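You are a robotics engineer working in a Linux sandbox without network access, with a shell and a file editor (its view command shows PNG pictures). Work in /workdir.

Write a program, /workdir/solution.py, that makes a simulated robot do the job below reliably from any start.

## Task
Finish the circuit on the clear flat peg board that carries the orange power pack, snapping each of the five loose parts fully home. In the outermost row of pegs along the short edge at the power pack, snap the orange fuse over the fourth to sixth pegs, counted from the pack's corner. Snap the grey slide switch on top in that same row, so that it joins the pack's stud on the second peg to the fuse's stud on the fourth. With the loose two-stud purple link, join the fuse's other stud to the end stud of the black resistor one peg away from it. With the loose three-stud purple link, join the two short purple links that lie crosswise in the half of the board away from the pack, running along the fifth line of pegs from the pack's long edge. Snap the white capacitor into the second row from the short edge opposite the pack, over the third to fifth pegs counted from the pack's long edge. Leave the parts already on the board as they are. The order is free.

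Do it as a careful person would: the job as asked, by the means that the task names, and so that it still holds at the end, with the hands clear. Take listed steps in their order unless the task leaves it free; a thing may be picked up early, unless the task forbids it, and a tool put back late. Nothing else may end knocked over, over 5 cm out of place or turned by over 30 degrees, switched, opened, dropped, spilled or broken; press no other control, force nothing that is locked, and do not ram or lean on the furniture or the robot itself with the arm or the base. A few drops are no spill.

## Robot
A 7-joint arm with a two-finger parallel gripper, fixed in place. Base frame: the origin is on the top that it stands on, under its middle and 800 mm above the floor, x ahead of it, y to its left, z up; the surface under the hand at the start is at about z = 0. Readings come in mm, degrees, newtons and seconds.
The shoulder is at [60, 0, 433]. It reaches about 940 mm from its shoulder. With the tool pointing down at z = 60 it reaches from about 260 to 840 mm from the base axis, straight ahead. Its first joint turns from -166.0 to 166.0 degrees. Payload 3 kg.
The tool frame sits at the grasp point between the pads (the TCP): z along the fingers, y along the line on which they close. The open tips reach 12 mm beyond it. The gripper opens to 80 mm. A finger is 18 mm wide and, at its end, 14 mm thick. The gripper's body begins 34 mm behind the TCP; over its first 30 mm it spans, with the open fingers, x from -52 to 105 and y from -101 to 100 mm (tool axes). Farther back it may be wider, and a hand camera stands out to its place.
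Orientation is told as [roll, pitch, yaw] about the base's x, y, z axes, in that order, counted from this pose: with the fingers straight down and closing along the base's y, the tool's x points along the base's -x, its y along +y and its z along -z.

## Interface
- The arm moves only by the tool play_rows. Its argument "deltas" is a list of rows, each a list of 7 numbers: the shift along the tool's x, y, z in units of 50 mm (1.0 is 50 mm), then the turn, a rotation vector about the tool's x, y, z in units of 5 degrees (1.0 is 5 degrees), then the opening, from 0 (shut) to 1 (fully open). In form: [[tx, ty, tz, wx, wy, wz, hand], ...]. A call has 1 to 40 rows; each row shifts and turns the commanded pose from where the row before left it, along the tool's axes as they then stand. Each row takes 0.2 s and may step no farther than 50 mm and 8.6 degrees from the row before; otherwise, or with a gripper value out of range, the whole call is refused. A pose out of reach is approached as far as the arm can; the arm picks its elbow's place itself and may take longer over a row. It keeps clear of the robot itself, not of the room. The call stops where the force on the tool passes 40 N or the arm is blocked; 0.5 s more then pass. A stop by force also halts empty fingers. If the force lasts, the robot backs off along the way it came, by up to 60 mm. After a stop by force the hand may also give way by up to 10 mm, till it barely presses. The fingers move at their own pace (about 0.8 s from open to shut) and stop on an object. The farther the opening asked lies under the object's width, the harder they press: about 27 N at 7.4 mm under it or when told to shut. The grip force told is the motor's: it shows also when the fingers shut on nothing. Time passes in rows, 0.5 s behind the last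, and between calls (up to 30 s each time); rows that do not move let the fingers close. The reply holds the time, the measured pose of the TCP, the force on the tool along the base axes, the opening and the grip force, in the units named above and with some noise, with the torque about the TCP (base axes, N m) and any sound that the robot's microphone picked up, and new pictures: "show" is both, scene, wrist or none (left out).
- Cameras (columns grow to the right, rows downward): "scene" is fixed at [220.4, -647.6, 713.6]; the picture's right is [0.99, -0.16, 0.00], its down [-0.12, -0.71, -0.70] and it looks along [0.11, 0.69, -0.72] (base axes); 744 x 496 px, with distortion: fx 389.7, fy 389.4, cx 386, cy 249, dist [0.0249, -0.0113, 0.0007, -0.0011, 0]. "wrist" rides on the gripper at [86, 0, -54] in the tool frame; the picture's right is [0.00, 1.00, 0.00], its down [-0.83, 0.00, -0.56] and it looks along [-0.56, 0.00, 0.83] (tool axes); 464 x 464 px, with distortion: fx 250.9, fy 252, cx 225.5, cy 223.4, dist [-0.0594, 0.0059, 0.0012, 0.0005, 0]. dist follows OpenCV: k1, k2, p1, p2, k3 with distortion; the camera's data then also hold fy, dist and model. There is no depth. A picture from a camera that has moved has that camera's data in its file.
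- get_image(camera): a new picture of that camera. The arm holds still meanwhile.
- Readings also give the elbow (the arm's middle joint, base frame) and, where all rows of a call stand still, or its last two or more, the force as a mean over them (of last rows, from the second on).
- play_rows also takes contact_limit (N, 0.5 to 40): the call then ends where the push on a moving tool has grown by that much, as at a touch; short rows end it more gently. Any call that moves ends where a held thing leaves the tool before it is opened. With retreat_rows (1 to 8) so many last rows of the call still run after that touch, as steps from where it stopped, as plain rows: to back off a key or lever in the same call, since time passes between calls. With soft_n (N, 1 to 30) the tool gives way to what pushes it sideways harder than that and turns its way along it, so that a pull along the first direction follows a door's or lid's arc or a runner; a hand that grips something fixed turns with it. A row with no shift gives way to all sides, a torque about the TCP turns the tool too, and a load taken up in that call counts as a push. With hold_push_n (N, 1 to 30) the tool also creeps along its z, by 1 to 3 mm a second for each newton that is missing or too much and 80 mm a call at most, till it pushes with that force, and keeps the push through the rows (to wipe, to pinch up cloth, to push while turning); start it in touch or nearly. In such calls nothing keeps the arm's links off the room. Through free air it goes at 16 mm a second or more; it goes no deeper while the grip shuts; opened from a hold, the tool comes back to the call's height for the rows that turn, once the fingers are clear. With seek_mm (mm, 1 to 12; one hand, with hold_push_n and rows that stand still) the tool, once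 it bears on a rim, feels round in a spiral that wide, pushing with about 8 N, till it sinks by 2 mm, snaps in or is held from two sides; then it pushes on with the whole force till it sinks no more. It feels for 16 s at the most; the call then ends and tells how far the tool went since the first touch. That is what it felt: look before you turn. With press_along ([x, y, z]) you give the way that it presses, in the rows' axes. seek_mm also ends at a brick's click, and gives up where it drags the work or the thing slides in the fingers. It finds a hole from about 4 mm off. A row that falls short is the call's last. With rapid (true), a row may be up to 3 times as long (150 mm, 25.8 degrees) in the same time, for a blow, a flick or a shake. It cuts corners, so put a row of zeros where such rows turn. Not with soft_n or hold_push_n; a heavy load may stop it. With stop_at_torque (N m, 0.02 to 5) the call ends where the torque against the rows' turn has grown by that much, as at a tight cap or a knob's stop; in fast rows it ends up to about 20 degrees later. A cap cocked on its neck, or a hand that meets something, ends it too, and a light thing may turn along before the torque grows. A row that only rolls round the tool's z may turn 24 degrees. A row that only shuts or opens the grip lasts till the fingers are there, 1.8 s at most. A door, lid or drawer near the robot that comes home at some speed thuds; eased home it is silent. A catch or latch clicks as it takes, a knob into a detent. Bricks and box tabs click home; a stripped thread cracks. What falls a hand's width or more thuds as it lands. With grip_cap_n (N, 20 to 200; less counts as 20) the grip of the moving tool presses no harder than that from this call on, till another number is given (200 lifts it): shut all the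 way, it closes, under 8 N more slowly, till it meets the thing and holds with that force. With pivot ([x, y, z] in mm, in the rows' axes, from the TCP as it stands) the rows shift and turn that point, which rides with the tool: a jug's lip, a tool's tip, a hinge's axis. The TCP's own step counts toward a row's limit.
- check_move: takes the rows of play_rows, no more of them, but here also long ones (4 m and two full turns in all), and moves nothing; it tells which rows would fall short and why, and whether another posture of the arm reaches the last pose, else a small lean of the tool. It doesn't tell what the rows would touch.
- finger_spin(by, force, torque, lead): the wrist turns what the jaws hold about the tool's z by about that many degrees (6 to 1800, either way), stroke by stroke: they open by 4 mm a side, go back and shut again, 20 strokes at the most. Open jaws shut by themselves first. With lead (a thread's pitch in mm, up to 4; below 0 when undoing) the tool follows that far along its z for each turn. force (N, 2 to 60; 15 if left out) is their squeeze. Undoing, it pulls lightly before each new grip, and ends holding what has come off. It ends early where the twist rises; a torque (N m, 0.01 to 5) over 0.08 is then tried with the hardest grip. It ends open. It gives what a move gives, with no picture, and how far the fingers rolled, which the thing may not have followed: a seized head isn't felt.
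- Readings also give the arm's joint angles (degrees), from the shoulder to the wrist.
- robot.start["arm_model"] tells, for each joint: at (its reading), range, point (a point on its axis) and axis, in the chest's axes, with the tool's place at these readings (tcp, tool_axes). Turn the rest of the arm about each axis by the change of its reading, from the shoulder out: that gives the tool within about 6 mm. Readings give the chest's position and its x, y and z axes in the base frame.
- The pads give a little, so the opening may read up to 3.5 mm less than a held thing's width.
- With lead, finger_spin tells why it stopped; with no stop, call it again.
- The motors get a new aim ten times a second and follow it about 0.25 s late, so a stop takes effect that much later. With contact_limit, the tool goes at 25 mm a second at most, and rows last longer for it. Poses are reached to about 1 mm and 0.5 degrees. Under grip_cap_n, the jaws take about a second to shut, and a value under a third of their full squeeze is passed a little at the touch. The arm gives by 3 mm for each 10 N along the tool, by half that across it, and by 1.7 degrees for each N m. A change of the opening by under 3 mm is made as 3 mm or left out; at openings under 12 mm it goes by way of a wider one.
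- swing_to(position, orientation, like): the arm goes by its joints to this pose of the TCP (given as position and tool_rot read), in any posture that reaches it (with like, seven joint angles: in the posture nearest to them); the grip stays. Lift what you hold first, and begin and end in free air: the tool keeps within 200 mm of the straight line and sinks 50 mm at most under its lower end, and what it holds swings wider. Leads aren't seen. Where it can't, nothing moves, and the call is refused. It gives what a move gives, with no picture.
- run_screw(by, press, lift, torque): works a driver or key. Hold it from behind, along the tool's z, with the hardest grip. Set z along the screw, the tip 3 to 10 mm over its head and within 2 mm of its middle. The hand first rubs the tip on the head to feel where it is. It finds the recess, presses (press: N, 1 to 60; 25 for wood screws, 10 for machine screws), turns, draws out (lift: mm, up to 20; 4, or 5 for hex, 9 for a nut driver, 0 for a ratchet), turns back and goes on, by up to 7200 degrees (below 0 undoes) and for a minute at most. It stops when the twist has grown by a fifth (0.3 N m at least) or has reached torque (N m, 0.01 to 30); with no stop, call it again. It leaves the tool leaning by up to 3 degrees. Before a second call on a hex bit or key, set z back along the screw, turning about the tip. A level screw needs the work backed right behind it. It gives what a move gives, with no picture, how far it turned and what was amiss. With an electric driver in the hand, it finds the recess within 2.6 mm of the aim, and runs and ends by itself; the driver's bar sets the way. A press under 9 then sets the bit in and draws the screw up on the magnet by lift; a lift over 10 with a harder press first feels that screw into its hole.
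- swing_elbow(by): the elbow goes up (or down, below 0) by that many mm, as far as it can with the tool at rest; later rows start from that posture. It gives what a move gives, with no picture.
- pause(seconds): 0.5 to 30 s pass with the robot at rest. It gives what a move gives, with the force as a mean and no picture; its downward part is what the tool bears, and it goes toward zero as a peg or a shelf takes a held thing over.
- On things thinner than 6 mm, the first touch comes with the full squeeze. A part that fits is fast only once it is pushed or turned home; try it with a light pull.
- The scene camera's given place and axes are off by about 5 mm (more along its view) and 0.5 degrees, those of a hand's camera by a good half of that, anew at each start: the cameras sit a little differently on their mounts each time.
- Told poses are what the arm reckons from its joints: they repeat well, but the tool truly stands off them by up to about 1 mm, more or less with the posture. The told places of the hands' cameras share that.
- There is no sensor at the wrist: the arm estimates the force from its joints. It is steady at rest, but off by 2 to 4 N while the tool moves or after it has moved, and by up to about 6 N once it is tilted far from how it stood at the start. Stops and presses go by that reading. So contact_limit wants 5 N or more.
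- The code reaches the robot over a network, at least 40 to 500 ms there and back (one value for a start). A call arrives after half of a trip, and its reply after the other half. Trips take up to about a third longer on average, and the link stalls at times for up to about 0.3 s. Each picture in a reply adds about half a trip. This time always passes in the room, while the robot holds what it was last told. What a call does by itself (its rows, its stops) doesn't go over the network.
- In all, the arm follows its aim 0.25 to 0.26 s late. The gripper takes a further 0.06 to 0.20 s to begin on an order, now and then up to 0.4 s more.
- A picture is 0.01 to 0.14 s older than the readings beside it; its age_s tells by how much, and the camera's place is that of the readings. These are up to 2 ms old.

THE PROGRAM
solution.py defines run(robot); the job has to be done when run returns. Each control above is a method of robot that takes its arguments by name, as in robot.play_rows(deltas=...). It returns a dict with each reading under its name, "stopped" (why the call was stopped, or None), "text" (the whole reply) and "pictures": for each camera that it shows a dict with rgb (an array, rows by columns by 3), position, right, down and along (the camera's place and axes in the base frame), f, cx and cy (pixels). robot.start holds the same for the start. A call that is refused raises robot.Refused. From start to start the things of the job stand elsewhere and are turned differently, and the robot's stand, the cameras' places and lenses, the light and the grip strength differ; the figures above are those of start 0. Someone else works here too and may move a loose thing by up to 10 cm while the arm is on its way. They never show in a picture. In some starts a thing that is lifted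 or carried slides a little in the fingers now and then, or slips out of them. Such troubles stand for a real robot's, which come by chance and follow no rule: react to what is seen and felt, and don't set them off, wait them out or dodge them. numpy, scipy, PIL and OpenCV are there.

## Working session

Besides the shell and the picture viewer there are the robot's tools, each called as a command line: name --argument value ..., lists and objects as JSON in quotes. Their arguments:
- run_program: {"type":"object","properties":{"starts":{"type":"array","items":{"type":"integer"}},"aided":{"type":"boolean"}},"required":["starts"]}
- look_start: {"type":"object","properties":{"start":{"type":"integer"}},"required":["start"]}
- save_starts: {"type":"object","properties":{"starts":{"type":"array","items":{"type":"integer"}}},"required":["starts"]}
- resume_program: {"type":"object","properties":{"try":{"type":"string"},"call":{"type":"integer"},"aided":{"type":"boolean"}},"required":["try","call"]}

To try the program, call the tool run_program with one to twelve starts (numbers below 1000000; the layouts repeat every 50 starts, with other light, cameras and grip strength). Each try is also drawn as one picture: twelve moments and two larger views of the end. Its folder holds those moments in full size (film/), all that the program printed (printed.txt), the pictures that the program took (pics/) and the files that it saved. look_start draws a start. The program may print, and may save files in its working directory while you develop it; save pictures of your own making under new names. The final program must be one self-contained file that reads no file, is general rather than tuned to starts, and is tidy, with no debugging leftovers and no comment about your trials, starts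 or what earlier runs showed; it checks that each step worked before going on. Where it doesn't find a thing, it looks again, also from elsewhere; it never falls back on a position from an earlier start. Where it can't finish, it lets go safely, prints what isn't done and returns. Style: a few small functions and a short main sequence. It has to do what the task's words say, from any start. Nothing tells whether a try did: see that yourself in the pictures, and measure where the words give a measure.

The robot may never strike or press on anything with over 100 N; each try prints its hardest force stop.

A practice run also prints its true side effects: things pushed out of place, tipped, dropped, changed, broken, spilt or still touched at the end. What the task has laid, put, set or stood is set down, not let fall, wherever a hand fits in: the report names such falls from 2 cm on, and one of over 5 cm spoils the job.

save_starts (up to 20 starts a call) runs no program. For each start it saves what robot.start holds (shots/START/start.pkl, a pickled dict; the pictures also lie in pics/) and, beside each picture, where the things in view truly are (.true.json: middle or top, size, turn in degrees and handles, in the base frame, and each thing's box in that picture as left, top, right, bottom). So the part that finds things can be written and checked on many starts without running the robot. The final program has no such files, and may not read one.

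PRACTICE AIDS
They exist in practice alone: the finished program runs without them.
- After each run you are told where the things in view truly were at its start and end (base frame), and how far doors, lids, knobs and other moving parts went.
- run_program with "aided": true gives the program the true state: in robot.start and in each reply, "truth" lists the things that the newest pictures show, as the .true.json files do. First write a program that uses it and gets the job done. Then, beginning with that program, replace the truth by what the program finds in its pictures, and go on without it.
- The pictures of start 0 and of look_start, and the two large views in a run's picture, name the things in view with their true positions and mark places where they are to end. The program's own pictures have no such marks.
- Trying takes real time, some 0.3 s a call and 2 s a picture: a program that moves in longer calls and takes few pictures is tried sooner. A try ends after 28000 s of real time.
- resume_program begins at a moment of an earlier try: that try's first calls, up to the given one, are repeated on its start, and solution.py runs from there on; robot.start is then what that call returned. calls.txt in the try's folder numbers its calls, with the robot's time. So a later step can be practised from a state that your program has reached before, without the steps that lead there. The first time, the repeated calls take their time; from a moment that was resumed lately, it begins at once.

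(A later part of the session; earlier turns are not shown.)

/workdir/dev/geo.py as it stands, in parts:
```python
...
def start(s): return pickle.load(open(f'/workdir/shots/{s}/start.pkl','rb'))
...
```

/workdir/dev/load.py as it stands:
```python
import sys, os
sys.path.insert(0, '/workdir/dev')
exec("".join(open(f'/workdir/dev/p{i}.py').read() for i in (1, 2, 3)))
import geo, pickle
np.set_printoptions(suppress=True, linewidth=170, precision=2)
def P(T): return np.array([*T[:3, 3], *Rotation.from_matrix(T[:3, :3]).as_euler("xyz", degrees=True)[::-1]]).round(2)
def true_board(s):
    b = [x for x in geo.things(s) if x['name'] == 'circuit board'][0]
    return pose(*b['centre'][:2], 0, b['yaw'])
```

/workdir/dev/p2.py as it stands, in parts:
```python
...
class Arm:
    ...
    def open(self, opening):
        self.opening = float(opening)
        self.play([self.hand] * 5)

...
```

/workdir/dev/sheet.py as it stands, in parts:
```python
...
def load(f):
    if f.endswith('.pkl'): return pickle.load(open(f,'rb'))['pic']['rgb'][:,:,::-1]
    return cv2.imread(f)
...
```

```bash
cd /workdir; cat dev/p2.py
```

```text
# Moving

def polar(T):
    """A hand pose about the shoulder: distance, bearing, height, twist, pitch and roll."""
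    x, y = T[:2, 3] - SHOULDER
    bearing = np.degrees(np.arctan2(y, x))
    roll, pitch, yaw = Rotation.from_matrix(T[:3, :3]).as_euler("xyz", degrees=True)
    return np.array([np.hypot(x, y), bearing, T[2, 3], wrap(yaw - bearing, np.mean(TWIST)), pitch, roll])


def from_polar(distance, bearing, height, twist=0.0, pitch=0.0, roll=0.0):
    return pose(*SHOULDER, yaw=bearing) @ pose(distance, 0, height, twist, pitch, roll)


def route(start, goal, step=35.0):
    """Hand poses from start to goal that curve round the robot and keep the wrist in its range."""
    first, last = polar(start), polar(goal)
    change = last - first
    length = norm([change[0], change[2], np.radians(change[1]) * max(first[0], last[0])])
    turn = abs(change[1] + change[3]) + norm(change[4:])
    count = int(max(length / step, turn / 7)) + 1
    return [from_polar(*(first + change * (i + 1) / count)) for i in range(count)]


def at_height(T, height):
    return pose(z=height - T[2, 3]) @ T


def perch(T, height=150, twist=None):
    """The upright hand pose high above a pose, or as near to that as the arm reaches."""
    distance, bearing, _, own_twist, _, _ = polar(T)
    return from_polar(np.clip(distance, 355, 730), bearing, height, own_twist if twist is None else twist)


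def pressings(point, shift):
    """Hand poses that can press on a point all along a shift, leaning where it is too near or too far."""
    near, far = sorted(norm(point[:2] + part * shift - SHOULDER) for part in (0, 1))
    bearing = polar(pose(*point[:2] + shift / 2))[1]
    if far > 735:
        ways = [(175, np.interp(far, [735, 800], [0, 16]))]
    elif near < 315:
        ways = [(0, np.interp(near, [200, 315], [28, 0]))]
    else:
        ways = [(twist, 0) for twist in (0, 90, 175, -85)]
    return [pose(*point, bearing + twist, lean) @ pose(-min(lean, 8), 0, TIP) for twist, lean in ways]


class Arm:
    def __init__(self, robot):
        self.robot, self.reply = robot, robot.start
        self.opening = 80.0
        self.latched = 0

    @property
    def hand(self):
        return pose(*self.reply["position"], *self.reply["tool_rot"][::-1])

    @property
    def force(self):
        return np.array(self.reply["force"], float)

    def rows(self, path):
        tool = np.diag([-1.0, 1, -1, 1])
        steps = [tool @ inv(start) @ end @ tool for start, end in zip([self.hand] + path, path)]
        turns = [Rotation.from_matrix(step[:3, :3]).as_rotvec(degrees=True) for step in steps]
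        return [np.r_[step[:3, 3] / 50, turn / 5, self.opening / 80].tolist() for step, turn in zip(steps, turns)]

    def play(self, path, **options):
        """Runs through hand poses, counting the parts heard to latch and unlatch; gives why the arm stopped early, or None."""
        rows = self.rows(path)
        for i in range(0, len(rows), 40):
            self.reply = self.robot.play_rows(deltas=rows[i:i + 40], **options)
            sounds = "".join(re.findall(r"heard:.*", self.reply["text"]))
            self.latched += sounds.count("snap") - sounds.count("pop")
            if self.reply["stopped"]:
                break
        return self.reply["stopped"]

    def move(self, goal, within=3.0):
        """Goes to a pose and corrects what is left of the error."""
        ends = np.array([[-30, 0, 0], [30, 0, 0]])
        for _ in range(4):
            stopped = self.play(route(self.hand, goal) + [goal])
            if stopped:
                raise Setback(stopped)
            error = abs(apply(self.hand, ends) - apply(goal, ends)).max()
            if error < within:
                return
        if error > 5:
            raise Setback("a pose is out of reach")

    def rise(self, height=SAFE):
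        if self.hand[2, 3] < height - 3:
            self.move(at_height(self.hand, height), within=5.0)

    def swing(self, goal):
        """Goes from one perch to another by the joints, which keeps the elbow upright; gives whether it has."""
        _, bearing, _, twist, _, _ = polar(goal)
        try:
            self.reply = self.robot.swing_to(position=goal[:3, 3].tolist(), orientation=[0, 0, float(heading(goal))],
                                             like=[float(bearing), 20, 0, 130, 0, 30, float(-twist)])
        except self.robot.Refused:
            return False
        return not self.reply["stopped"]

    def leave_mast(self):
        """Comes away from the stand's mast. If the forearm lies round it, the hand passes behind it and rises first."""
        _, bearing, height, _, _, _ = polar(self.hand)
        detour = [(480, bearing, height), (480, 170, height)] + [(400, 180, 500, 0, -15), (330, 180, 650, 0, -30)] * 4
        while bearing > 90 and not self.swing(from_polar(480, 80, 280)) and detour:
            self.play(route(self.hand, from_polar(*detour.pop(0))))

    def soar(self, goal):
        """Takes the empty hand to a perch."""
        self.rise()
        if self.hand[2, 3] < 135:
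            self.move(perch(self.hand), within=5.0)
        if not self.swing(goal):
            self.move(goal, within=5.0)

    def approach(self, goal, opening):
        """Takes the empty hand down to a pose from the perch above it."""
        self.soar(perch(goal))
        self.opening = float(opening)
        self.travel(goal, SAFE)

    def travel(self, goal, height):
        """Goes to a pose by way of a height."""
        self.rise(height)
        self.move(at_height(goal, max(height, goal[2, 3])), within=5.0)
        if goal[2, 3] < height:
            self.move(goal, within=2.0)

    def touch(self, goal):
        """Creeps toward a pose till the hand meets something; gives whether it has."""
        return bool(self.play(route(self.hand, goal, 1.0), contact_limit=6.5))

    def open(self, opening):
        self.opening = float(opening)
        self.play([self.hand] * 5)

    def press(self, goal, aslant):
        """Pushes down toward a pose till a snap or 28 N, then eases off. Aslant is the sideways share of the push."""
        rest, latched, sunk = self.force, self.latched, np.zeros(3)
        self.touch(goal)
        for _ in range(25):
            push = self.force - rest
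            if self.latched > latched or push[2] > 28:
                break
            step = np.append(0.2 * (push[:2] + aslant * push[2]), -1.5)
            sunk += step
            self.play([pose(*step) @ self.hand] * 2)
        eased = pose(*-sunk) @ self.hand
        self.play(route(self.hand, eased, 4.0) + [pose(z=15) @ eased])

    def drag(self, start, shift):
        """Presses the fingers down at a pose and slides what lies there over the table."""
        self.move(pose(z=14) @ start)
        if not self.touch(pose(z=-5) @ start):
            raise Setback("there was nothing to slide")
        self.play([self.hand] * 5, hold_push_n=13)
        self.play([pose(*shift * part) @ self.hand for part in np.linspace(0, 1, int(norm(shift) / 5) + 2)])
        self.rise()
```

```bash
cd /workdir; cat dev/p3.py
```

```text
# The job

class Bench:
    """The arm, and what it knows of the board and the loose parts."""

    def __init__(self, robot):
        self.arm = Arm(robot)
        self.start = None
        self.mount = np.eye(4)
        self.board = None
        self.dark = None
        self.slid = np.zeros(2)
        self.fitted = list(FITTED)
        self.loose = {}
        self.touched = {}
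        self.tried = []
        self.missed = []
        self.load = self.held = None
        self.wary = self.tipped = False
        self.rolls = 0

    def parts(self):
        return [(seat.name, seated(seat)) for seat in self.fitted]

    def known_parts(self, but=None):
        """The fitted and the loose parts with their poses on the table."""
        return ([(name, self.board @ place) for name, place in self.parts()]
                + [(name, T) for name, T in self.loose.items() if name != but])

    def open_seats(self):
        return [seat for seat in WANTED if seat not in self.fitted]

    # Looking

    def look(self):
        return View(self.arm.robot.get_image(camera="wrist")["pictures"]["wrist"], self.mount)

    def look_from(self, T, height, twist):
        self.arm.soar(perch(T, height, twist))
        return self.look()

    def look_round(self, T, height, spread=0):
        """Views from four sides, one after the other."""
        twists = (-90, 0, 90, 180) if polar(self.arm.hand)[3] < 45 else (180, 90, 0, -90)
        return (self.look_from(T @ pose(yaw=-twist) @ pose(spread), height, twist) for twist in twists)

    def track_board(self, view):
        """Updates the board's pose from a view; gives whether the view bears it out."""
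        board, (agree,) = refine([view], self.parts(), self.board, (3, 3, 0, 1, 0, 0), (4, 2))
        if agree.sum() < max(3, 0.6 * len(agree)):
            return False
        self.board = board
        return True

    def check_board(self, view):
        if not self.track_board(view):
            self.find_board([self.board])
            raise Setback("the board has moved")

    def find_board(self, places):
        for place in places:
            for view in self.look_round(place, 270):
                for _, rough in spot(view, "board", 12)[:2]:
                    board, (agree,) = refine([view], self.parts(), rough, (10, 10, 0, 5, 0, 0), (7, 3))
                    if agree.sum() >= max(12, 0.7 * len(agree)):
                        self.board = board
                        return
        raise Setback("the board isn't in sight")

    def survey(self):
        """Finds the board, calibrates the hand's camera on it, and maps what stands round it."""
        self.arm.leave_mast()
        self.start = self.arm.hand
        scene = View(self.arm.robot.get_image(camera="scene")["pictures"]["scene"], on_hand=False)
        self.find_board([T for _, T in spot(scene, "board", 12) if polar(T)[0] < 950][:3] + [self.start])
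        high = list(self.look_round(self.board, 270))
        views = high + list(self.look_round(self.board, 140, spread=45))
        self.board, agree = refine(views, self.parts(), self.board, (5, 5, 0, 2, 0, 0), (7, 3, 2), (5, 5, 5, 0.5, 0.5, 0.5))
        if any(marks.sum() < 0.5 * len(marks) - 2 for marks in agree):
            raise Setback("the views of the board disagree")
        self.mount = inv(views[0].told) @ views[0].camera
        self.dark = cKDTree(dark_places(high, self.board)[:, :2])
        names = {seat.name for seat in WANTED}
        for view in high:
            self.note_parts(view, names - set(self.loose))
        self.search(names)

    def is_open(self, points):
        """Which points lie on the board or on the open table, not among the things that stand round."""
        return (off_board(self.board, points) < 10) | (self.dark.query(points[..., :2])[0] > 50)

    def on_table(self, name, T):
        """Whether a part lies flat and face up on the table, clear of the board."""
        line = spine(name, T)
        return not self.tipped and line[:, 2].max() < 3 and off_board(self.board, line).min() > KINDS[name].width / 2

    def note_parts(self, view, names):
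        """Notes where named parts lie on the table. Half a long link looks like a short one, so the links compete."""
        links = {name for name in KINDS if "link" in name}
        hits = [(score + 0.08 * (name == "three-stud link"), name, T)
                for name in sorted(names | (links if links & names else set()))
                for score, T in recognise(view, name, lambda T: self.on_table(name, T) and self.is_open(T[:3, 3]))]
        for score, name, T in sorted(hits, key=lambda hit: hit[0]):
            if name in names and not any(rival > score and norm(other[:2, 3] - T[:2, 3]) < 25 for rival, _, other in hits):
                self.loose[name] = T

    def search(self, names, first=()):
        """Looks round from above all that is known, then round the board, till the named parts are found."""
        ring = [self.board @ pose(yaw=turn) @ pose(280) for turn in range(0, 360, 45)]
        ring = [T for T in sorted(ring, key=lambda T: polar(T)[0]) if self.dark.query(T[:2, 3])[0] > 130]
        visited = []
        while names - set(self.loose):
            places = [T for T in (*first, *self.loose.values(), self.start, *ring, self.board)
                      if all(norm(T[:2, 3] - other[:2, 3]) > 90 for other in visited)]
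            if not places:
                return
            visited.append(places[0])
            for view in self.look_round(places[0], 240):
                self.note_parts(view, names - set(self.loose))
                if not names - set(self.loose):
                    return

    def is_known(self, name, T):
        """Whether what looks like the named part at T is rather a like part that is known to lie there."""
        return any(KINDS[other].width == KINDS[name].width and outline(other, place, T[:3, 3]) < 0
                   and abs(T[:3, 0] @ place[:3, 1]) < 0.3 for other, place in self.known_parts(name))

    def search_closely(self, name, place):
        """Seeks a loose part near a place from four sides at once. It may lie tilted, and a link may have tipped over."""
        views = list(self.look_round(place, 240))
        for view in views:
            self.track_board(view)
        fits = [refine(views, [(name, pose())], at_height(T, 8), (10, 10, 10, 10, 20, 0), (9, 6, 4, 2))[0]
                for view in views for tone, T in spot(view, name, 14)
                if norm(T[:2, 3] - place[:2, 3]) < 170 and self.is_open(T[:3, 3]) and not self.is_known(name, T)
                and (tone > KINDS[name].least[0] or off_board(self.board, T[:3, 3]) < 60)]
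        fits = [T for T in fits if likeness(views, name, T) > 0.46 and not self.is_known(name, T)]
        if fits:
            self.loose[name] = max(fits, key=lambda T: likeness(views, name, T))
        elif "link" in name and name in self.touched:
            if (T := stray_link(views, name, self.touched[name], self.known_parts(), self.is_open)) is not None:
                self.loose[name], self.tipped = T, True

    def locate(self, name):
        """The rough pose of a loose part, freshly seen."""
        last = self.loose.pop(name, self.touched.get(name, self.board))
        self.tipped = False
        if not self.wary:
            self.note_parts(self.look_from(last, 150, 90), {name})
        if name not in self.loose:
            self.search_closely(name, last)
        self.search({name}, [last])
        if name not in self.loose:
            raise Setback(f"the {name} isn't in sight")
        return self.loose[name]

    def track_part(self, view, name, T, freedom, plays):
        view.mask(name, T, True)
        T, (agree,) = refine([view], [(name, pose())], T, freedom, plays)
        if agree.sum() < len(marks(name)) - (2 if KINDS[name].ink else 1):
            raise Setback(f"the {name} isn't where it was expected")
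        return T

    # Planning

    def has_room(self, hand, spare=0):
        """Whether a hand pose is in range and clear of what stands round the work."""
        return (REACH[0] + spare < norm(apply(hand, WRIST)[:2] - SHOULDER) < REACH[1] - spare
                and TWIST[0] + spare / 4 < polar(hand)[3] < TWIST[1] - spare / 4
                and self.dark.query(apply(hand, PALM)[:, :2])[0].min() > 8 + spare)

    def clash(self, points, name=None):
        """How deep points lie in the board or in the parts, but for the named loose one."""
        local = apply(inv(self.board), points)[:, :2]
        tops = [(abs(local - block[:2]) < block[2:4]).all(1) * block[4] for block in BLOCKS]
        tops += [(tops[0] > 0) * (norm((local + (14, 0)) % 28 - 14, axis=1) < 4) * (PLATE + STUD)]
        tops += [relief(other, T, points) for other, T in self.known_parts(name)]
        return max(0, (np.max(tops, 0) - points[:, 2]).max())

    def is_free(self, hand, spare=0):
        """Whether a hand pose has room, and the gripper's body is clear of the board's pack and lead too."""
        return self.has_room(hand, spare) and not self.clash(apply(hand, PALM))

    def trouble(self, name, T, grip):
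        """How much speaks against a grip on a part that lies at T; 0 if nothing does."""
        hand = T @ gripping(grip)
        distance = norm(apply(hand, WRIST)[:2] - SHOULDER)
        return (abs(distance - np.clip(distance, *REACH)) + 100 * (not TWIST[0] < polar(hand)[3] < TWIST[1])
                + 10 * (not self.has_room(hand))
                + 3 * self.clash(np.vstack([fingers(hand, opening_for(name, grip)), apply(hand, PALM)]), name))

    def side(self, seat, board, spare=0):
        """The way round in which the hand can serve a seat, or None. At 180 the camera is away from the pack."""
        for side in (180, 0):
            if all(self.has_room(board @ seated(seat) @ pose(at, yaw=side), spare) for at in {seat.grip, 0}):
                return side

    def sweep(self, shift):
        """The board's poses along a shift."""
        return [pose(*shift * part) @ self.board for part in np.linspace(0, 1, 12)]

    def in_the_way(self, shift):
        return [name for name, T in self.loose.items()
                if min(off_board(board, spine(name, T)).min() for board in self.sweep(shift)[1:]) < 25]

    def board_can_slide(self, shift):
        rim = grid(*BOARD, 0.08).reshape(-1, 3)
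        gaps = [self.dark.query(apply(board, rim)[:, :2])[0].min() for board in self.sweep(shift)]
        return min(gaps) > min(gaps[0] - 3, 14) and self.handle(shift) is not None

    def handle(self, shift):
        """The hand pose on a bare place, nearest the board's middle, by which the board can be slid; or None."""
        for place in HANDLES[is_bare(HANDLES, 15)]:
            for hand in pressings(apply(self.board, place), shift):
                if self.is_free(hand) and self.has_room(pose(*shift) @ hand) and is_bare(fingers(inv(self.board) @ hand, 0), 6).all():
                    return hand

    def plan_slide(self, groups):
        """A short shift of the board, past few loose parts, that brings one of the groups of seats into reach."""
        for seats in groups:
            shifts = (shift for shift in SHIFTS if all(self.side(seat, pose(*shift) @ self.board, 16) is not None for seat in seats))
            for shift in sorted(islice(shifts, 300), key=lambda shift: norm(shift) + 80 * len(self.in_the_way(shift))):
                if self.board_can_slide(shift):
                    return shift
        raise Setback("the board can't be brought into reach")

    def rolling(self, name, T, spare=0):
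        """The upright hand pose that takes a link at T by its ends, if the hand can lean to and fro there; or None."""
        for side in (90, -90):
            upright = pose(*T[:2, 3], yaw=heading(T) + side)
            if (abs(polar(upright)[3]) < 25 and all(self.has_room(upright @ pinching(lean), spare) for lean in ROLL)
                    and not self.clash(apply(upright, grid(100 + spare, 110 + spare, 0.1).reshape(-1, 3)), name)):
                return upright

    def is_handy(self, T):
        """Whether the hand has room to grip the held part anywhere along it, or to roll it over, if it lies about at T."""
        if self.tipped:
            return self.rolling(self.load, T, 20) is not None
        places = [T @ pose(x, y) for x in (-30, 30) for y in (-8, 8)]
        return any(all(self.is_free(place @ gripping(Grip(0, side)), 15) for place in places) for side in (0, 180))

    def free_place(self, boards):
        """The nearest handy place where the held part has bare table all round, clear of some poses of the board too."""
        now = self.arm.hand @ self.held
        margin = grid(KINDS[self.load].length / 2 + 35, 45, 0.1).reshape(-1, 3)
        for shift in SHIFTS:
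            bearing = polar(pose(*shift) @ now)[1]
            T = pose(*now[:2, 3] + shift, yaw=bearing + 90 if self.tipped else heading(now))
            if (abs(bearing) < 90 and all(off_board(board, apply(T, margin)).min() > 0 for board in (self.board, *boards))
                    and self.is_free(T @ inv(self.held)) and self.is_handy(T) and not self.clash(apply(T, margin), self.load)):
                return T
        raise Setback(f"there is no room for the {self.load}")

    # Sliding

    def slide_board(self, shift):
        hand = self.handle(shift)
        if hand is None:
            raise Setback("the board has no place to slide it by")
        self.arm.approach(pose(z=60) @ hand, 80)
        self.check_board(self.look())
        self.arm.open(0)
        before = self.board
        try:
            self.arm.drag(hand, shift)
        finally:
            self.find_board([self.arm.hand, before])
            self.slid += self.board[:2, 3] - before[:2, 3]

    def bring_in_reach(self, seat):
        """Slides the board, if need be, till the hand can serve a seat; gives the way round in which it can."""
        if self.side(seat, self.board) is None:
            shift = self.plan_slide([self.open_seats(), [seat]])
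            for name in self.in_the_way(shift):
                self.move_aside(name, self.locate(name), self.sweep(shift))
            self.slide_board(shift)
        if self.side(seat, self.board) is None:
            raise Setback("the board didn't slide far enough")
        return self.side(seat, self.board)

    def return_board(self):
        """Slides the board back to where it stood."""
        if norm(self.slid) > 15:
            self.slide_board(-self.slid)
        if norm(self.slid) > 15:
            raise Setback("the board isn't back in its place")

    # Handling

    def pick(self, name, T, grip):
        """Grips a loose part and lifts it. The hand looks twice on the way down, or else feels its way."""
        arm, hold = self.arm, gripping(grip)
        if not self.has_room(T @ hold):
            raise Setback(f"the hand has no room at the {name}")
        self.touched[name] = T
        arm.approach(T @ hold @ pose(z=45), opening_for(name, grip))
        if self.on_table(name, T) and not self.clash(fingers(T @ hold, arm.opening), name):
            for height, plays in ((12, (5, 2)), (6, (2,))):
                T = at_height(self.track_part(self.look(), name, T, (5, 5, 0.5, 5, 0, 0), plays), 0)
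                arm.move(T @ hold @ pose(z=height), 1.0)
        else:
            arm.move(T @ hold @ pose(z=24), 1.0)
        arm.touch(pose(z=-0.6) @ T @ hold)
        short = (arm.hand - T @ hold)[2, 3]
        if short > 2.5 + 0.5 * len(self.missed):
            raise Setback(f"the fingers met something beside the {name}")
        arm.open(0)
        if not (1 if self.tipped else KINDS[name].width - 4) < arm.reply["gripper_width"] < KINDS[name].width + 2:
            arm.open(opening_for(name, grip))
            raise Setback(f"the {name} isn't in the fingers")
        self.load, self.held = name, inv(pose(z=short) @ gripping(grip._replace(skew=0)))
        arm.move(pose(z=CARRY - spine(name, T)[:, 2].min()) @ arm.hand)

    def release(self):
        self.loose[self.load] = self.touched[self.load] = self.arm.hand @ self.held
        self.arm.open(np.clip(self.arm.reply["gripper_width"] + 5, 17, 80))
        self.load = None
        self.arm.move(pose(z=25) @ self.arm.hand)

    def carry(self, goal):
        """Takes the held part to above a pose, as low as the pack and its lead allow."""
        hand = at_height(goal, CARRY) @ inv(self.held)
        width = KINDS[self.load].width
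        load = apply(self.held, grid(KINDS[self.load].length / 2 + 10, width / 2 + 20, 0.1).reshape(-1, 3))
        way = route(at_height(self.arm.hand, hand[2, 3]), hand, 10)
        self.arm.travel(hand, hand[2, 3] + max(self.clash(apply(T, np.vstack([load, PALM])), self.load) for T in way))

    def place(self, seat):
        """Sets the held part on its seat, guided by the marks on the part and on the board."""
        arm, name = self.arm, seat.name
        self.carry(self.board @ seated(seat))
        for height, follow_board in ((7, self.check_board), (4, self.track_board)):
            view = self.look()
            view.mask(name, arm.hand @ self.held, False)
            follow_board(view)
            self.held = inv(arm.hand) @ self.track_part(view, name, arm.hand @ self.held, (2, 1, 0.5, 1, 1, 0), (4, 2))
            goal = self.board @ seated(seat) @ inv(self.held)
            arm.move(pose(z=height) @ goal, 0.6)
        arm.touch(pose(z=-2) @ goal)
        self.release()

    def miss(self, seat):
        """How far the points of the part at a seat lie beside their places."""
        view = self.look()
        self.track_board(view)
        home = self.board @ seated(seat)
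        T = self.track_part(view, seat.name, home @ pose(z=1), (2, 2, 0.5, 2, 1, 0), (3, 2))
        return (spine(seat.name, T) - spine(seat.name, home))[:, :2]

    def snap(self, seat, side, latched):
        """Presses a seated part at its middle till so many parts are latched. The fingers stand astride a slider."""
        arm = self.arm
        for _ in range(5):
            miss = self.miss(seat)
            if norm(miss, axis=1).max() > 2.5:
                raise Setback(f"the {seat.name} lies beside its seat")
            top = self.board @ seated(seat) @ pose(z=BODY + TIP, yaw=side)
            arm.open(13 if seat.name == "switch" else 0)
            arm.move(pose(z=20) @ top)
            arm.move(pose(z=8) @ top, 0.7)
            arm.press(pose(z=-3) @ top, -0.35 * miss.mean(0) / max(norm(miss.mean(0)), 0.8))
            if arm.latched >= latched:
                return
            arm.open(KINDS[seat.name].width + 8)
        raise Setback(f"the {seat.name} didn't snap home")

    def lay_aside(self, boards=()):
        """Sets the held part down on the bare table."""
        T = self.free_place(boards)
        self.carry(T)
        self.arm.move(pose(z=12) @ T @ inv(self.held))
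        self.arm.touch(pose(z=-6) @ T @ inv(self.held))
        self.release()

    def draw_clear(self, name, T):
        """Slides a part that lies against the board away from it, with a finger on either side of its middle."""
        local = apply(inv(self.board), T[:3, 3])[:2]
        axis = np.argmax(abs(local) - BOARD)
        hands = [pose(*T[:2, 3], T[2, 3] + BODY + TIP, heading(T) + side) for side in (-90, 90)]
        hand = max(hands, key=lambda hand: self.has_room(hand) - self.clash(apply(hand, PALM)))
        self.arm.approach(pose(z=40) @ hand, 22)
        self.arm.drag(hand, 40 * np.sign(local[axis]) * self.board[:2, axis])

    def move_aside(self, name, T, boards=()):
        """Takes a part to a free place by the plainest good grip, rather one unlike those that have just missed it."""
        grip = min(grips(name), key=lambda grip: (
            self.trouble(name, T, grip) + 0.02 * (abs(grip.at) + grip.lean) + 0.1 * abs(grip.skew)
            + 5 * sum(abs(grip.at - other.at) + abs(grip.skew - other.skew) < 8 for other in self.missed)))
        if off_board(self.board, T[:3, 3]) > 0 and self.clash(fingers(T @ gripping(grip), opening_for(name, grip)), name) > 1:
            return self.draw_clear(name, T)
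        self.missed.append(grip)
        self.pick(name, T, grip)
        self.missed.clear()
        self.lay_aside(boards)

    def roll_over(self, name, upright):
        """Pinches a tipped link by its ends and rolls it onto its next face. The way it rolls changes every second time."""
        arm, (first, last) = self.arm, ROLL if self.rolls % 4 < 2 else ROLL[::-1]
        self.rolls += 1
        arm.approach(pose(z=15) @ upright @ pinching(first), 80)
        arm.touch(upright @ pinching(first))
        arm.open(0)
        self.load, self.held = name, inv(arm.hand) @ self.loose[name]
        arm.travel(pose(z=8) @ upright @ pinching(last), 35)
        arm.touch(pose(z=-2) @ upright @ pinching(last))
        self.release()

    def fetch(self, name, found, grip):
        """Picks a loose part up, after moving or righting it if it can't be gripped that way as it was found."""
        for _ in range(TRIES):
            for T in sorted((found, found @ pose(yaw=180)), key=lambda T: abs(polar(T @ gripping(grip))[3] - 45)):
                if self.on_table(name, T) and not self.trouble(name, T, grip):
                    return self.pick(name, T, grip)
            if self.tipped and (upright := self.rolling(name, found)) is not None:
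                self.roll_over(name, upright)
            else:
                self.move_aside(name, found)
            found = self.locate(name)
        raise Setback(f"the {name} can't be brought to hand")

    def next_seat(self):
        """An untried seat whose support is in place, by preference one in reach; or None."""
        missing = [seat.name for seat in self.open_seats()]
        ready = [seat for seat in WANTED if seat not in self.tried and seat.after not in missing]
        self.tried += sorted(ready, key=lambda seat: self.side(seat, self.board) is None)[:1]
        return self.tried[-1] if ready else None

    def fit(self, seat):
        side = self.bring_in_reach(seat)
        latched = min(self.arm.latched, len(self.fitted) - len(FITTED))
        found, home = self.locate(seat.name), self.board @ seated(seat)
        if self.tipped or apart(seat.name, found, home) > 2:
            self.fetch(seat.name, found, Grip(seat.grip, side))
            self.place(seat)
        else:
            self.arm.approach(home @ pose(z=40, yaw=side), KINDS[seat.name].width + 8)
        self.snap(seat, side, latched + 1)
        self.fitted.append(seat)
        del self.loose[seat.name]

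    def free_hand(self):
        """Lays aside a part that is still held, or notes where it slipped out; then lifts the hand."""
        self.arm.play([self.arm.hand])
        if self.load and self.arm.reply["gripper_width"] > 1:
            try:
                self.lay_aside()
            except Setback:
                self.arm.touch(at_height(self.arm.hand, 0))
                self.release()
        elif self.load:
            self.loose[self.load] = self.touched[self.load] = self.arm.hand
            self.load = None
        self.arm.rise()

    def persist(self, step, *args):
        """Tries a step till it works, each time with a free hand and every other time warily; gives whether it has."""
        for attempt in range(TRIES):
            self.wary = attempt % 2 == 1
            try:
                self.free_hand()
                step(*args)
                return True
            except (Setback, self.arm.robot.Refused) as setback:
                print("Setback:", setback)
        return False


def run(robot):
    bench = Bench(robot)
    if bench.persist(bench.survey):
        while seat := bench.next_seat():
            bench.persist(bench.fit, seat)
        if not bench.persist(bench.return_board):
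            print("Not done: the board isn't back where it stood.")
    bench.persist(bench.arm.rise, 150)
    for seat in WANTED:
        print(f"Snapped home: the {seat.name}." if seat in bench.fitted else f"Not done: the {seat.name} isn't snapped home.")
```

```bash
cd /workdir; cat dev/dbg.py; echo ------; cat dev/x5.py; echo -----; cat dev/x2.py; echo ----; cat tmp/t4.py; cat dev/L.py; ls runs
```

```text
# ---- development log (never in the final program)
import pickle, sys, traceback
np.set_printoptions(suppress=True, linewidth=170, precision=2)
_log = []
def L(*a): _log.append(" ".join(str(x) for x in a))
def P(T): return np.array([*T[:3, 3], *Rotation.from_matrix(T[:3, :3]).as_euler("xyz", degrees=True)[::-1]]).round(2)
def _who():
    f = sys._getframe(2); out = []
    while f and f.f_code.co_name != "run" and len(out) < 4:
        if f.f_code.co_name not in ("play", "<genexpr>", "<listcomp>", "w"): out.append(f.f_code.co_name)
        f = f.f_back
    return "/".join(out[::-1])
_KEYS = ('t','position','tool_rot','force','moment','gripper_width','grip_force','joint angles','elbow','chest position','chest axes')
class Spy:
    def __init__(s, r): s.r = r; s.start = r.start; s.Refused = r.Refused; s.n = 0; s.tip = None; s.last = r.start
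    def __getattr__(s, k):
        def call(**kw):
            s.n += 1
            o = getattr(s.r, k)(**kw)
            if k == "get_image":
                pickle.dump({"pic": o["pictures"][kw["camera"]], "truth": o.get("truth"), "read": {x: s.last[x] for x in _KEYS}}, open(f"v{s.n:03d}.pkl", "wb"))
                L(f"#{s.n} {_who()} PIC", kw["camera"])
                tip = [f"{x['name'][:5]} {x['centre']} t{x['tilt']}" for x in o.get("truth") or [] if ("link" in x["name"] or "module" in x["name"]) and x.get("tilt", 0) > 45 and x["centre"][2] < 35]
                if tip and tip != getattr(s, "tip", None): L("   DROP-TRUTH", *tip); s.tip = tip
                for x in o.get("truth") or []:
                    if x["name"] in ("circuit board", "slide switch module", "fuse module", "capacitor module", "upper medium link") and TRUTH: L("      T", x["name"], x.get("centre"), x.get("yaw"), x.get("tilt"))
            elif "position" in o:
                s.last = o
                extra = [l[:160] for l in o["text"].split("\n") if l.split(":")[0] not in _KEYS and not l.startswith(("joints allow", "truth", "stopped"))]
                L(f"#{s.n} {_who()} t{o['t']}", o["position"], o["tool_rot"], "F", o["force"], "w", o["gripper_width"], o["grip_force"], (o["stopped"] or "")[:100], *extra)
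            else:
                L(f"#{s.n} {_who()}", k, o["text"][:400])
            return o
        return call
TRUTH = False
_refine = refine
def refine(views, parts, T, freedom, plays, mount_freedom=np.zeros(6)):
    out, agree = _refine(views, parts, T, freedom, plays, mount_freedom)
    if len(views) == 1 or len(parts) > 1: L("   refine", parts[0][0] if len(parts) == 1 else "board", P(out), "d", P(inv(T) @ out), [f"{a.sum()}/{len(a)}" for a in agree], P(inv(views[0].told) @ views[0].camera) if np.any(mount_freedom) else "")
    return out, agree
_recognise = recognise
def recognise(view, name, *a):
    out = _recognise(view, name, *a)
    if out: L("   seen", name, [(round(float(s), 2), P(T)[:4].round().tolist()) for s, T in out])
    return out
_search_closely = Bench.search_closely
def search_closely(self, name, place):
    _search_closely(self, name, place)
    L("   ON BOARD", name, *([P(self.loose[name])[:5].round(1), "rel", P(inv(self.board) @ self.loose[name])[:4].round(), "TIPPED" * self.tipped] if name in self.loose else [None]))
Bench.search_closely = search_closely
_pick = Bench.pick
def pick(self, name, T, grip):
    L("   PICK", name, tuple(grip), "trouble", round(self.trouble(name, T, grip), 1))
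    _pick(self, name, T, grip)
Bench.pick = pick
_roll_over = Bench.roll_over
def roll_over(self, name, T):
    L("   ROLL", name, P(T)[:4].round(1))
    _roll_over(self, name, T)
Bench.roll_over = roll_over
def _init(self, *a):
    Exception.__init__(self, *a); L("!! SETBACK", *a); print("#", _spy.n, end=" ")
Setback.__init__ = _init
_run = run
def run(robot):
    global _spy
    _spy = Spy(robot)
    try: _run(_spy)
    except Exception: L(traceback.format_exc()); print(traceback.format_exc()[-600:])
    finally: open("log.txt", "w").write("\n".join(_log) + "\n")
------

# ---- development: tips both links first
_survey = Bench.survey
def tip(self, name, T):
    arm = self.arm; T = self.rolling(name, T)
    before, after = T @ pose(-3) @ pinching(50), T @ pinching(-32)
    arm.approach(pose(z=15) @ before, 80); arm.touch(before); arm.open(0)
    arm.travel(pose(z=8) @ after, 35); arm.touch(pose(z=-3) @ after); arm.open(80); arm.rise()
def survey(self):
    _survey(self)
    for name in ("three-stud link", "two-stud link"):
        T = self.locate(name); self.tipped = True
        self.move_aside(name, T)
        tip(self, name, self.loose[name])
    self.fitted += [s for s in WANTED if "link" not in s.name]; self.tried += [s for s in WANTED if "link" not in s.name]
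Bench.survey = survey
def _fit(self, seat):
    self.fetch(seat.name, self.locate(seat.name), Grip(0, 180)); print(_spy.n, "righted", seat.name); self.lay_aside()
Bench.fit = _fit
-----

# ---- development: lets each part go once over the board
_place = Bench.place
_dropped = set(); DROP = ('two-stud link', 'three-stud link')
def place(self, seat):
    if seat.name in _dropped or seat.name not in DROP: return _place(self, seat)
    _dropped.add(seat.name); arm = self.arm
    rng = np.random.default_rng(int(abs(arm.robot.start["position"][0]) * 10) + len(_dropped))
    home = self.board @ seated(seat); now = arm.hand
    way = [T @ self.held for T in route(now, at_height(home @ inv(self.held), now[2, 3]), 5)]
    way = [T for T in way if off_board(self.board, T[:3, 3]) < 25]
    way = [T for T in way if not self.clash(np.vstack([apply(T, grid(50, 30, 0.1).reshape(-1, 3)), apply(T @ inv(self.held), PALM)]), seat.name)] or [at_height(home, CARRY)]
    goal = way[rng.integers(len(way))]
    self.carry(goal)
    arm.open(50)
    L("   DROPPED at", P(inv(self.board) @ goal))
    arm.open(0)
    raise Setback("test drop")
Bench.place = place

----
exec(open('/workdir/dev/load.py').read())
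import time
REF={'three-stud link':(270,-50,0),'two-stud link':(270,70,0),'switch':(400,170,90),'fuse':(480,170,90),'capacitor':(560,170,90)}
g=np.mgrid[-300:1100:10,-700:500:10].reshape(2,-1).T.astype(float)
class Fake(Bench):
    def __init__(s, W, board):   # W: table frame in base frame
        s.W=W; s.arm=type('A',(),{'latched':0})(); s.load=None; s.board=board; s.slid=np.zeros(2); s.fitted=list(FITTED); s.tried=[]; s.missed=[]; s.notes=[]
        s.loose={n:W@pose(x,y,0,a) for n,(x,y,a) in REF.items()}
        x,y=g.T; m=((x>=770)&(y>-210)&(y<150))|(x>870)|(y<-555)
        D=apply(W,np.c_[g[m],0*x[m]])[:,:2]
        ped=np.mgrid[-150:135:10,-130:131:10].reshape(2,-1).T
        s.dark=cKDTree(np.vstack([D,ped]))
    def locate(s,n): return s.loose[n]
    def slide_board(s,shift):
        h=s.handle(shift); assert h is not None, 'no handle'
        s.notes.append(f'B{int(norm(shift))}/l{polar(h)[4]:.0f}/o{norm(h[:2,3]-s.board[:2,3]):.0f}'); s.board=pose(*shift)@s.board; s.slid=s.slid+shift
    def pick(s,n,T,grip):
        tr=s.trouble(n,T,grip); s.arm.hand=T@gripping(grip); s.load=n; s.held=inv(gripping(grip._replace(skew=0))); s.last=(grip,tr)
    def carry(s,goal):
        h=goal@inv(s.held); d=min(s.dark.query(apply(T,PALM)[:,:2])[0].min() for T in route(s.arm.hand,h,10)[3:] or [h])
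        if d<4 and polar(h)[0]>450 and polar(s.arm.hand)[0]>300: s.notes.append('DARK-'+s.load[:3])
    def lay_aside(s,boards=()):
        T=s.free_place(boards); s.carry(T); g,tr=s.last
        s.notes.append(f'{"push" if len(boards) else "aside"}-{s.load[:3]}{int(norm((T-s.loose[s.load])[:2,3]))}({g.at:.0f},{g.skew},{g.lean}{f",T{tr:.0f}" if tr else ""})'); s.loose[s.load]=T
        x,y=apply(inv(s.W),T[:3,3])[:2]
        if x<230 or y<-400 or y>260: s.notes.append(f'AT({x:.0f},{y:.0f})')
    def place(s,seat): s.carry(s.board@seated(seat)); s.loose[seat.name]=s.board@seated(seat)
    def snap(s,seat,side,l):
        if side==0: s.notes.append(seat.name[:3]+'@0')
def sim(W,B):
    f=Fake(W,B); t=time.time()
    try:
        while seat:=f.next_seat(): f.fit(seat)
        f.return_board()
    except (Setback,AssertionError) as e: f.notes.append('FAIL '+str(e))
    return ' '.join(f.notes)+f' ({time.time()-t:.0f}s)'
stands=[]
for s in range(20):
    R,t=geo.tframe(s); W=pose(*t,0,np.degrees(np.arctan2(R[1,0],R[0,0]))); stands.append(W)
if len(sys.argv)<2:
    for s in range(20): print(s,sim(stands[s],true_board(s)),flush=True)
else:
    rng=np.random.default_rng(int(sys.argv[1])); n=0
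    while n<int(sys.argv[2]):
        k=rng.integers(20); W=stands[k]; b=(rng.uniform(340,630),rng.uniform(-295,0),0,rng.uniform(-180,180)); B=W@pose(*b)
        f=Fake(W,B)
        if polar(B)[0]>830 or polar(B)[0]<280 or min(off_board(B,spine(a,T)).min() for a,T in f.loose.items())<20 or f.dark.query(apply(B,grid(*BOARD,.08).reshape(-1,3))[:,:2])[0].min()<10: continue
        n+=1; r=sim(W,B)
        if 'FAIL' in r or 'DARK' in r or 'AT(' in r or r.count('B')>2: print(k,np.round(b),r,flush=True)
import sys,re
# usage: L.py run [from to]
lines=open(f'/workdir/runs/{sys.argv[1]}/log.txt').read().split('\n')
def short(l):
    l=re.sub(r'stopped in row (\d+): the force on the tool changed.*?(heard|$)',r'TOUCH\1 \2',l)
    l=re.sub(r'(hardest press|stops so far|mean force|; the commanded pose).*','',l) if 'heard' not in l else re.sub(r'(hardest press|stops so far).*','',l)
    l=re.sub(r' d \[.*?\]','',l)
    return re.sub(r' +',' ',l.replace('persist/','').replace('fit/','').replace(',','').replace("'",''))[:170]
if len(sys.argv)==4:
    on=False; prev=None; out=[]
    for l in lines:
        m=re.match(r'#(\d+)',l)
        if m: on=int(sys.argv[2])<=int(m[1])<=int(sys.argv[3])
        if on and 'PIC' not in l and not re.search(r'soar|free_hand',l): out.append(short(l))
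    for i,s in enumerate(out):
        if s.startswith(' refine') and s.count('/')>=4 and i+1<len(out) and out[i+1].startswith(' refine'): continue
        print(s)
else:
    for l in lines:
        s=short(l)
        if 'stopped' in s or 'SETBACK' in s or 'out of reach' in s or 'pop' in s or 'thud' in s or 'Error' in s or 'DROP' in s or 'ON BOARD' in s or 'ROLL' in s or ('PICK' in s and 'trouble 0' not in s): print(s)
002_start1
003_start0
004_start0
005_start0
006_start13
006_start15
006_start2
006_start3
006_start7
006_start9
007_start13
008_start13
009_start13
010_start19
011_start13
012_start0
012_start14
012_start2
012_start4
012_start7
013_start2
014_start4
015_start2
017_start0
017_start14
017_start5
017_start7
018_start7
019_start5
019_start7
020_start5
021_start5
021_start8
022_start55
023_start5
023_start8
024_start5
025_start5
025_start8
026_start0
026_start14
026_start5
026_start7
027_start5
028_start5
029_start5
030_start13
030_start16
030_start60
030_start63
030_start66
030_start9
031_start13
031_start16
031_start9
032_start10
032_start13
032_start16
032_start9
033_start100
033_start103
033_start105
033_start107
033_start108
033_start114
034_start16
035_start16
036_start16
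036_start63
037_start16
037_start59
037_start63
038_start16
038_start59
038_start63
039_start16
039_start59
039_start63
040_start16
040_start59
040_start63
```

```bash
cd /workdir; cat dev/load.py; cat dev/geo.py; python3 - <<'E'
import pickle,numpy as np
s=pickle.load(open('shots/0/start.pkl','rb'))
m=s['arm_model']
for k,v in m.items(): print(k,v)
E
```

```text
import sys, os
sys.path.insert(0, '/workdir/dev')
exec("".join(open(f'/workdir/dev/p{i}.py').read() for i in (1, 2, 3)))
import geo, pickle
np.set_printoptions(suppress=True, linewidth=170, precision=2)
def P(T): return np.array([*T[:3, 3], *Rotation.from_matrix(T[:3, :3]).as_euler("xyz", degrees=True)[::-1]]).round(2)
def true_board(s):
    b = [x for x in geo.things(s) if x['name'] == 'circuit board'][0]
    return pose(*b['centre'][:2], 0, b['yaw'])
import numpy as np,cv2,pickle,json
def project(pic,P):
    P=np.asarray(P,float); d=P-pic['position']
    z=d@pic['along']; zz=np.where(z>1,z,np.nan)
    x=d@pic['right']/zz; y=d@pic['down']/zz
    k1,k2,p1,p2,k3=pic['dist']; r2=x*x+y*y
    g=1+k1*r2+k2*r2**2+k3*r2**3
    u=x*g+2*p1*x*y+p2*(r2+2*x*x); v=y*g+p1*(r2+2*y*y)+2*p2*x*y
    out=np.stack([u*pic['f']+pic['cx'],v*pic['fy']+pic['cy']],-1)
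    out[~(r2<3)]=-1e4
    return out
def ray(pic,uv):
    K=np.array([[pic['f'],0,pic['cx']],[0,pic['fy'],pic['cy']],[0,0,1]])
    n=cv2.undistortPoints(np.array(uv,float).reshape(-1,1,2),K,np.array(pic['dist'])).reshape(-1,2)
    return n[:,:1]*pic['right']+n[:,1:]*pic['down']+pic['along']
def hit(pic,uv,z):
    r=ray(pic,uv); return pic['position']+r*((z-pic['position'][2])/r[:,2:])
def things(s):
    seen={}
    for c in ['scene','wrist']:
        for x in json.load(open(f'/workdir/shots/{s}/pics/000_{c}.true.json'))['things']:
            if 'centre' in x: seen[(x['name'],tuple(x['centre']))]=x
    return list(seen.values())
def start(s): return pickle.load(open(f'/workdir/shots/{s}/start.pkl','rb'))
def tframe(s):
    ref={'slide switch module':(400,170),'fuse module':(480,170),'upper medium link':(270,-50),'capacitor module':(560,170),'red led module':(815,-68)}
    for x in things(s):
        if x['name'] in ref and (x['name']!='red led module' or x['centre'][2]==150):
            a=np.radians(x['yaw']+90); R=np.array([[np.cos(a),-np.sin(a)],[np.sin(a),np.cos(a)]])
            return R,np.array(x['centre'][:2])-R@np.array(ref[x['name']])
def rect(pic,c,yaw,z,w,h,ppm,interp=cv2.INTER_CUBIC):
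    xs,ys=np.meshgrid((np.arange(int(w*ppm))+.5)/ppm-w/2,h/2-(np.arange(int(h*ppm))+.5)/ppm)
    a=np.radians(yaw); W=np.dstack([c[0]+xs*np.cos(a)-ys*np.sin(a),c[1]+xs*np.sin(a)+ys*np.cos(a),0*xs+z])
    uv=project(pic,W).astype(np.float32)
    return cv2.remap(pic['rgb'][:,:,::-1],uv[...,0],uv[...,1],interp)
def lp(f): return pickle.load(open(f,'rb'))
at [-20.53, -5.99, -2.03, 148.08, -0.37, 38.02, -22.3]
range [[-164.0, 164.0], [-99.0, 99.0], [-164.0, 164.0], [6.0, 174.0], [-164.0, 164.0], [-33.0, 179.0], [-209.0, 119.0]]
point [[60.0, 0.0, 0.0], [60.0, 0.0, 0.0], [29.1, 11.6, 314.3], [104.9, -19.9, 322.9], [383.2, -134.5, 70.6], [383.2, -134.5, 70.6], [464.5, -167.8, -36.5]]
axis [[0.0, 0.0, 1.0], [0.3507, 0.9365, 0.0], [-0.0978, 0.0366, 0.9945], [0.3834, 0.9236, 0.0037], [0.5686, -0.2329, -0.789], [0.3787, 0.9255, -0.0003], [-0.0019, 0.0005, -1.0]]
slides [False, False, False, False, False, False, False]
tcp [464.3, -167.7, -136.5]
tool_axes [[-1.0, -0.0007, 0.0019], [-0.0007, 1.0, 0.0005], [-0.0019, 0.0005, -1.0]]
```

```bash
cd /workdir; python3 dev/L.py 040_start59 | head -40; ls runs/040_start59 | head; ls shots | head -30
```

```text
#51 tip/approach/travel/move t117.5 [180.5 -380.1 119.6] [-0.8 27.8 -72.8] F [-0.1 -2.0 -0.7] w 80.2 0.1 stopped in row 6: the force on the tool passed its limit at 40 N 
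!! SETBACK stopped in row 6: the force on the tool passed its limit at 40 N (the readings are from after the stop)
 ON BOARD three-stud link [ 180.4 -382.3 -0.3 17.9 0.1] rel [-110. -287. -0. 69.] 
#82 pick/approach/soar/move t171.3 [198.9 -399.4 205.5] [6.8 6.2 68.2] F [0.1 -1.1 -0.2] w 80.2 0.0 stopped in row 4: the force on the tool passed its limit at 53 N (the 
!! SETBACK stopped in row 4: the force on the tool passed its limit at 53 N (the readings are from after the stop)
#120 tip/approach/travel/move t236.7 [181.4 -381.1 120.2] [-0.3 26.9 -72.7] F [0.4 -0.1 -0.3] w 80.2 0.1 stopped in row 6: the force on the tool passed its limit at 40 N 
!! SETBACK stopped in row 6: the force on the tool passed its limit at 40 N (the readings are from after the stop)
 ON BOARD three-stud link [ 180.8 -382.8 -0.3 17.7 -0. ] rel [-109. -287. -0. 69.] 
#151 pick/approach/soar/move t290.9 [199.7 -398.8 204.9] [6.9 6.3 67.2] F [0.2 -1.1 -0.6] w 80.2 0.0 stopped in row 4: the force on the tool passed its limit at 48 N (the
!! SETBACK stopped in row 4: the force on the tool passed its limit at 48 N (the readings are from after the stop)
#189 tip/approach/travel/move t355.9 [180.6 -382.5 120.8] [-0.5 26.6 -73.1] F [0.5 0.0 -1.1] w 80.2 0.1 stopped in row 6: the force on the tool passed its limit at 40 N (
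!! SETBACK stopped in row 6: the force on the tool passed its limit at 40 N (the readings are from after the stop)
 ON BOARD three-stud link [ 181.6 -383.3 -0.3 17.5 0. ] rel [-109. -287. -0. 69.] 
#220 pick/approach/soar/move t409.8 [198.5 -399.4 205.1] [7.6 6.6 68.5] F [0.0 -1.1 -0.2] w 80.2 0.0 stopped in row 4: the force on the tool passed its limit at 62 N (the
!! SETBACK stopped in row 4: the force on the tool passed its limit at 62 N (the readings are from after the stop)
#258 tip/approach/travel/move t474.5 [181.8 -380.7 120.3] [-0.4 27.4 -72.9] F [1.8 0.3 -1.8] w 80.2 0.0 stopped in row 6: the force on the tool passed its limit at 40 N (
!! SETBACK stopped in row 6: the force on the tool passed its limit at 40 N (the readings are from after the stop)
 ON BOARD three-stud link [ 182.1 -383.8 -0.1 17.2 0.2] rel [-107. -287. -0. 69.] 
#289 pick/approach/soar/move t528.7 [198.8 -399.2 204.0] [7.5 6.3 67.6] F [1.0 -1.1 -1.6] w 80.2 0.0 stopped in row 4: the force on the tool passed its limit at 47 N (the
!! SETBACK stopped in row 4: the force on the tool passed its limit at 47 N (the readings are from after the stop)
calls.txt
film
film.png
log.txt
pics
printed.txt
solution.py
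v002.pkl
v004.pkl
v006.pkl
0
1
10
11
12
13
14
15
16
17
18
19
2
3
4
5
50
51
52
53
54
55
56
57
58
59
6
60
61
62
```

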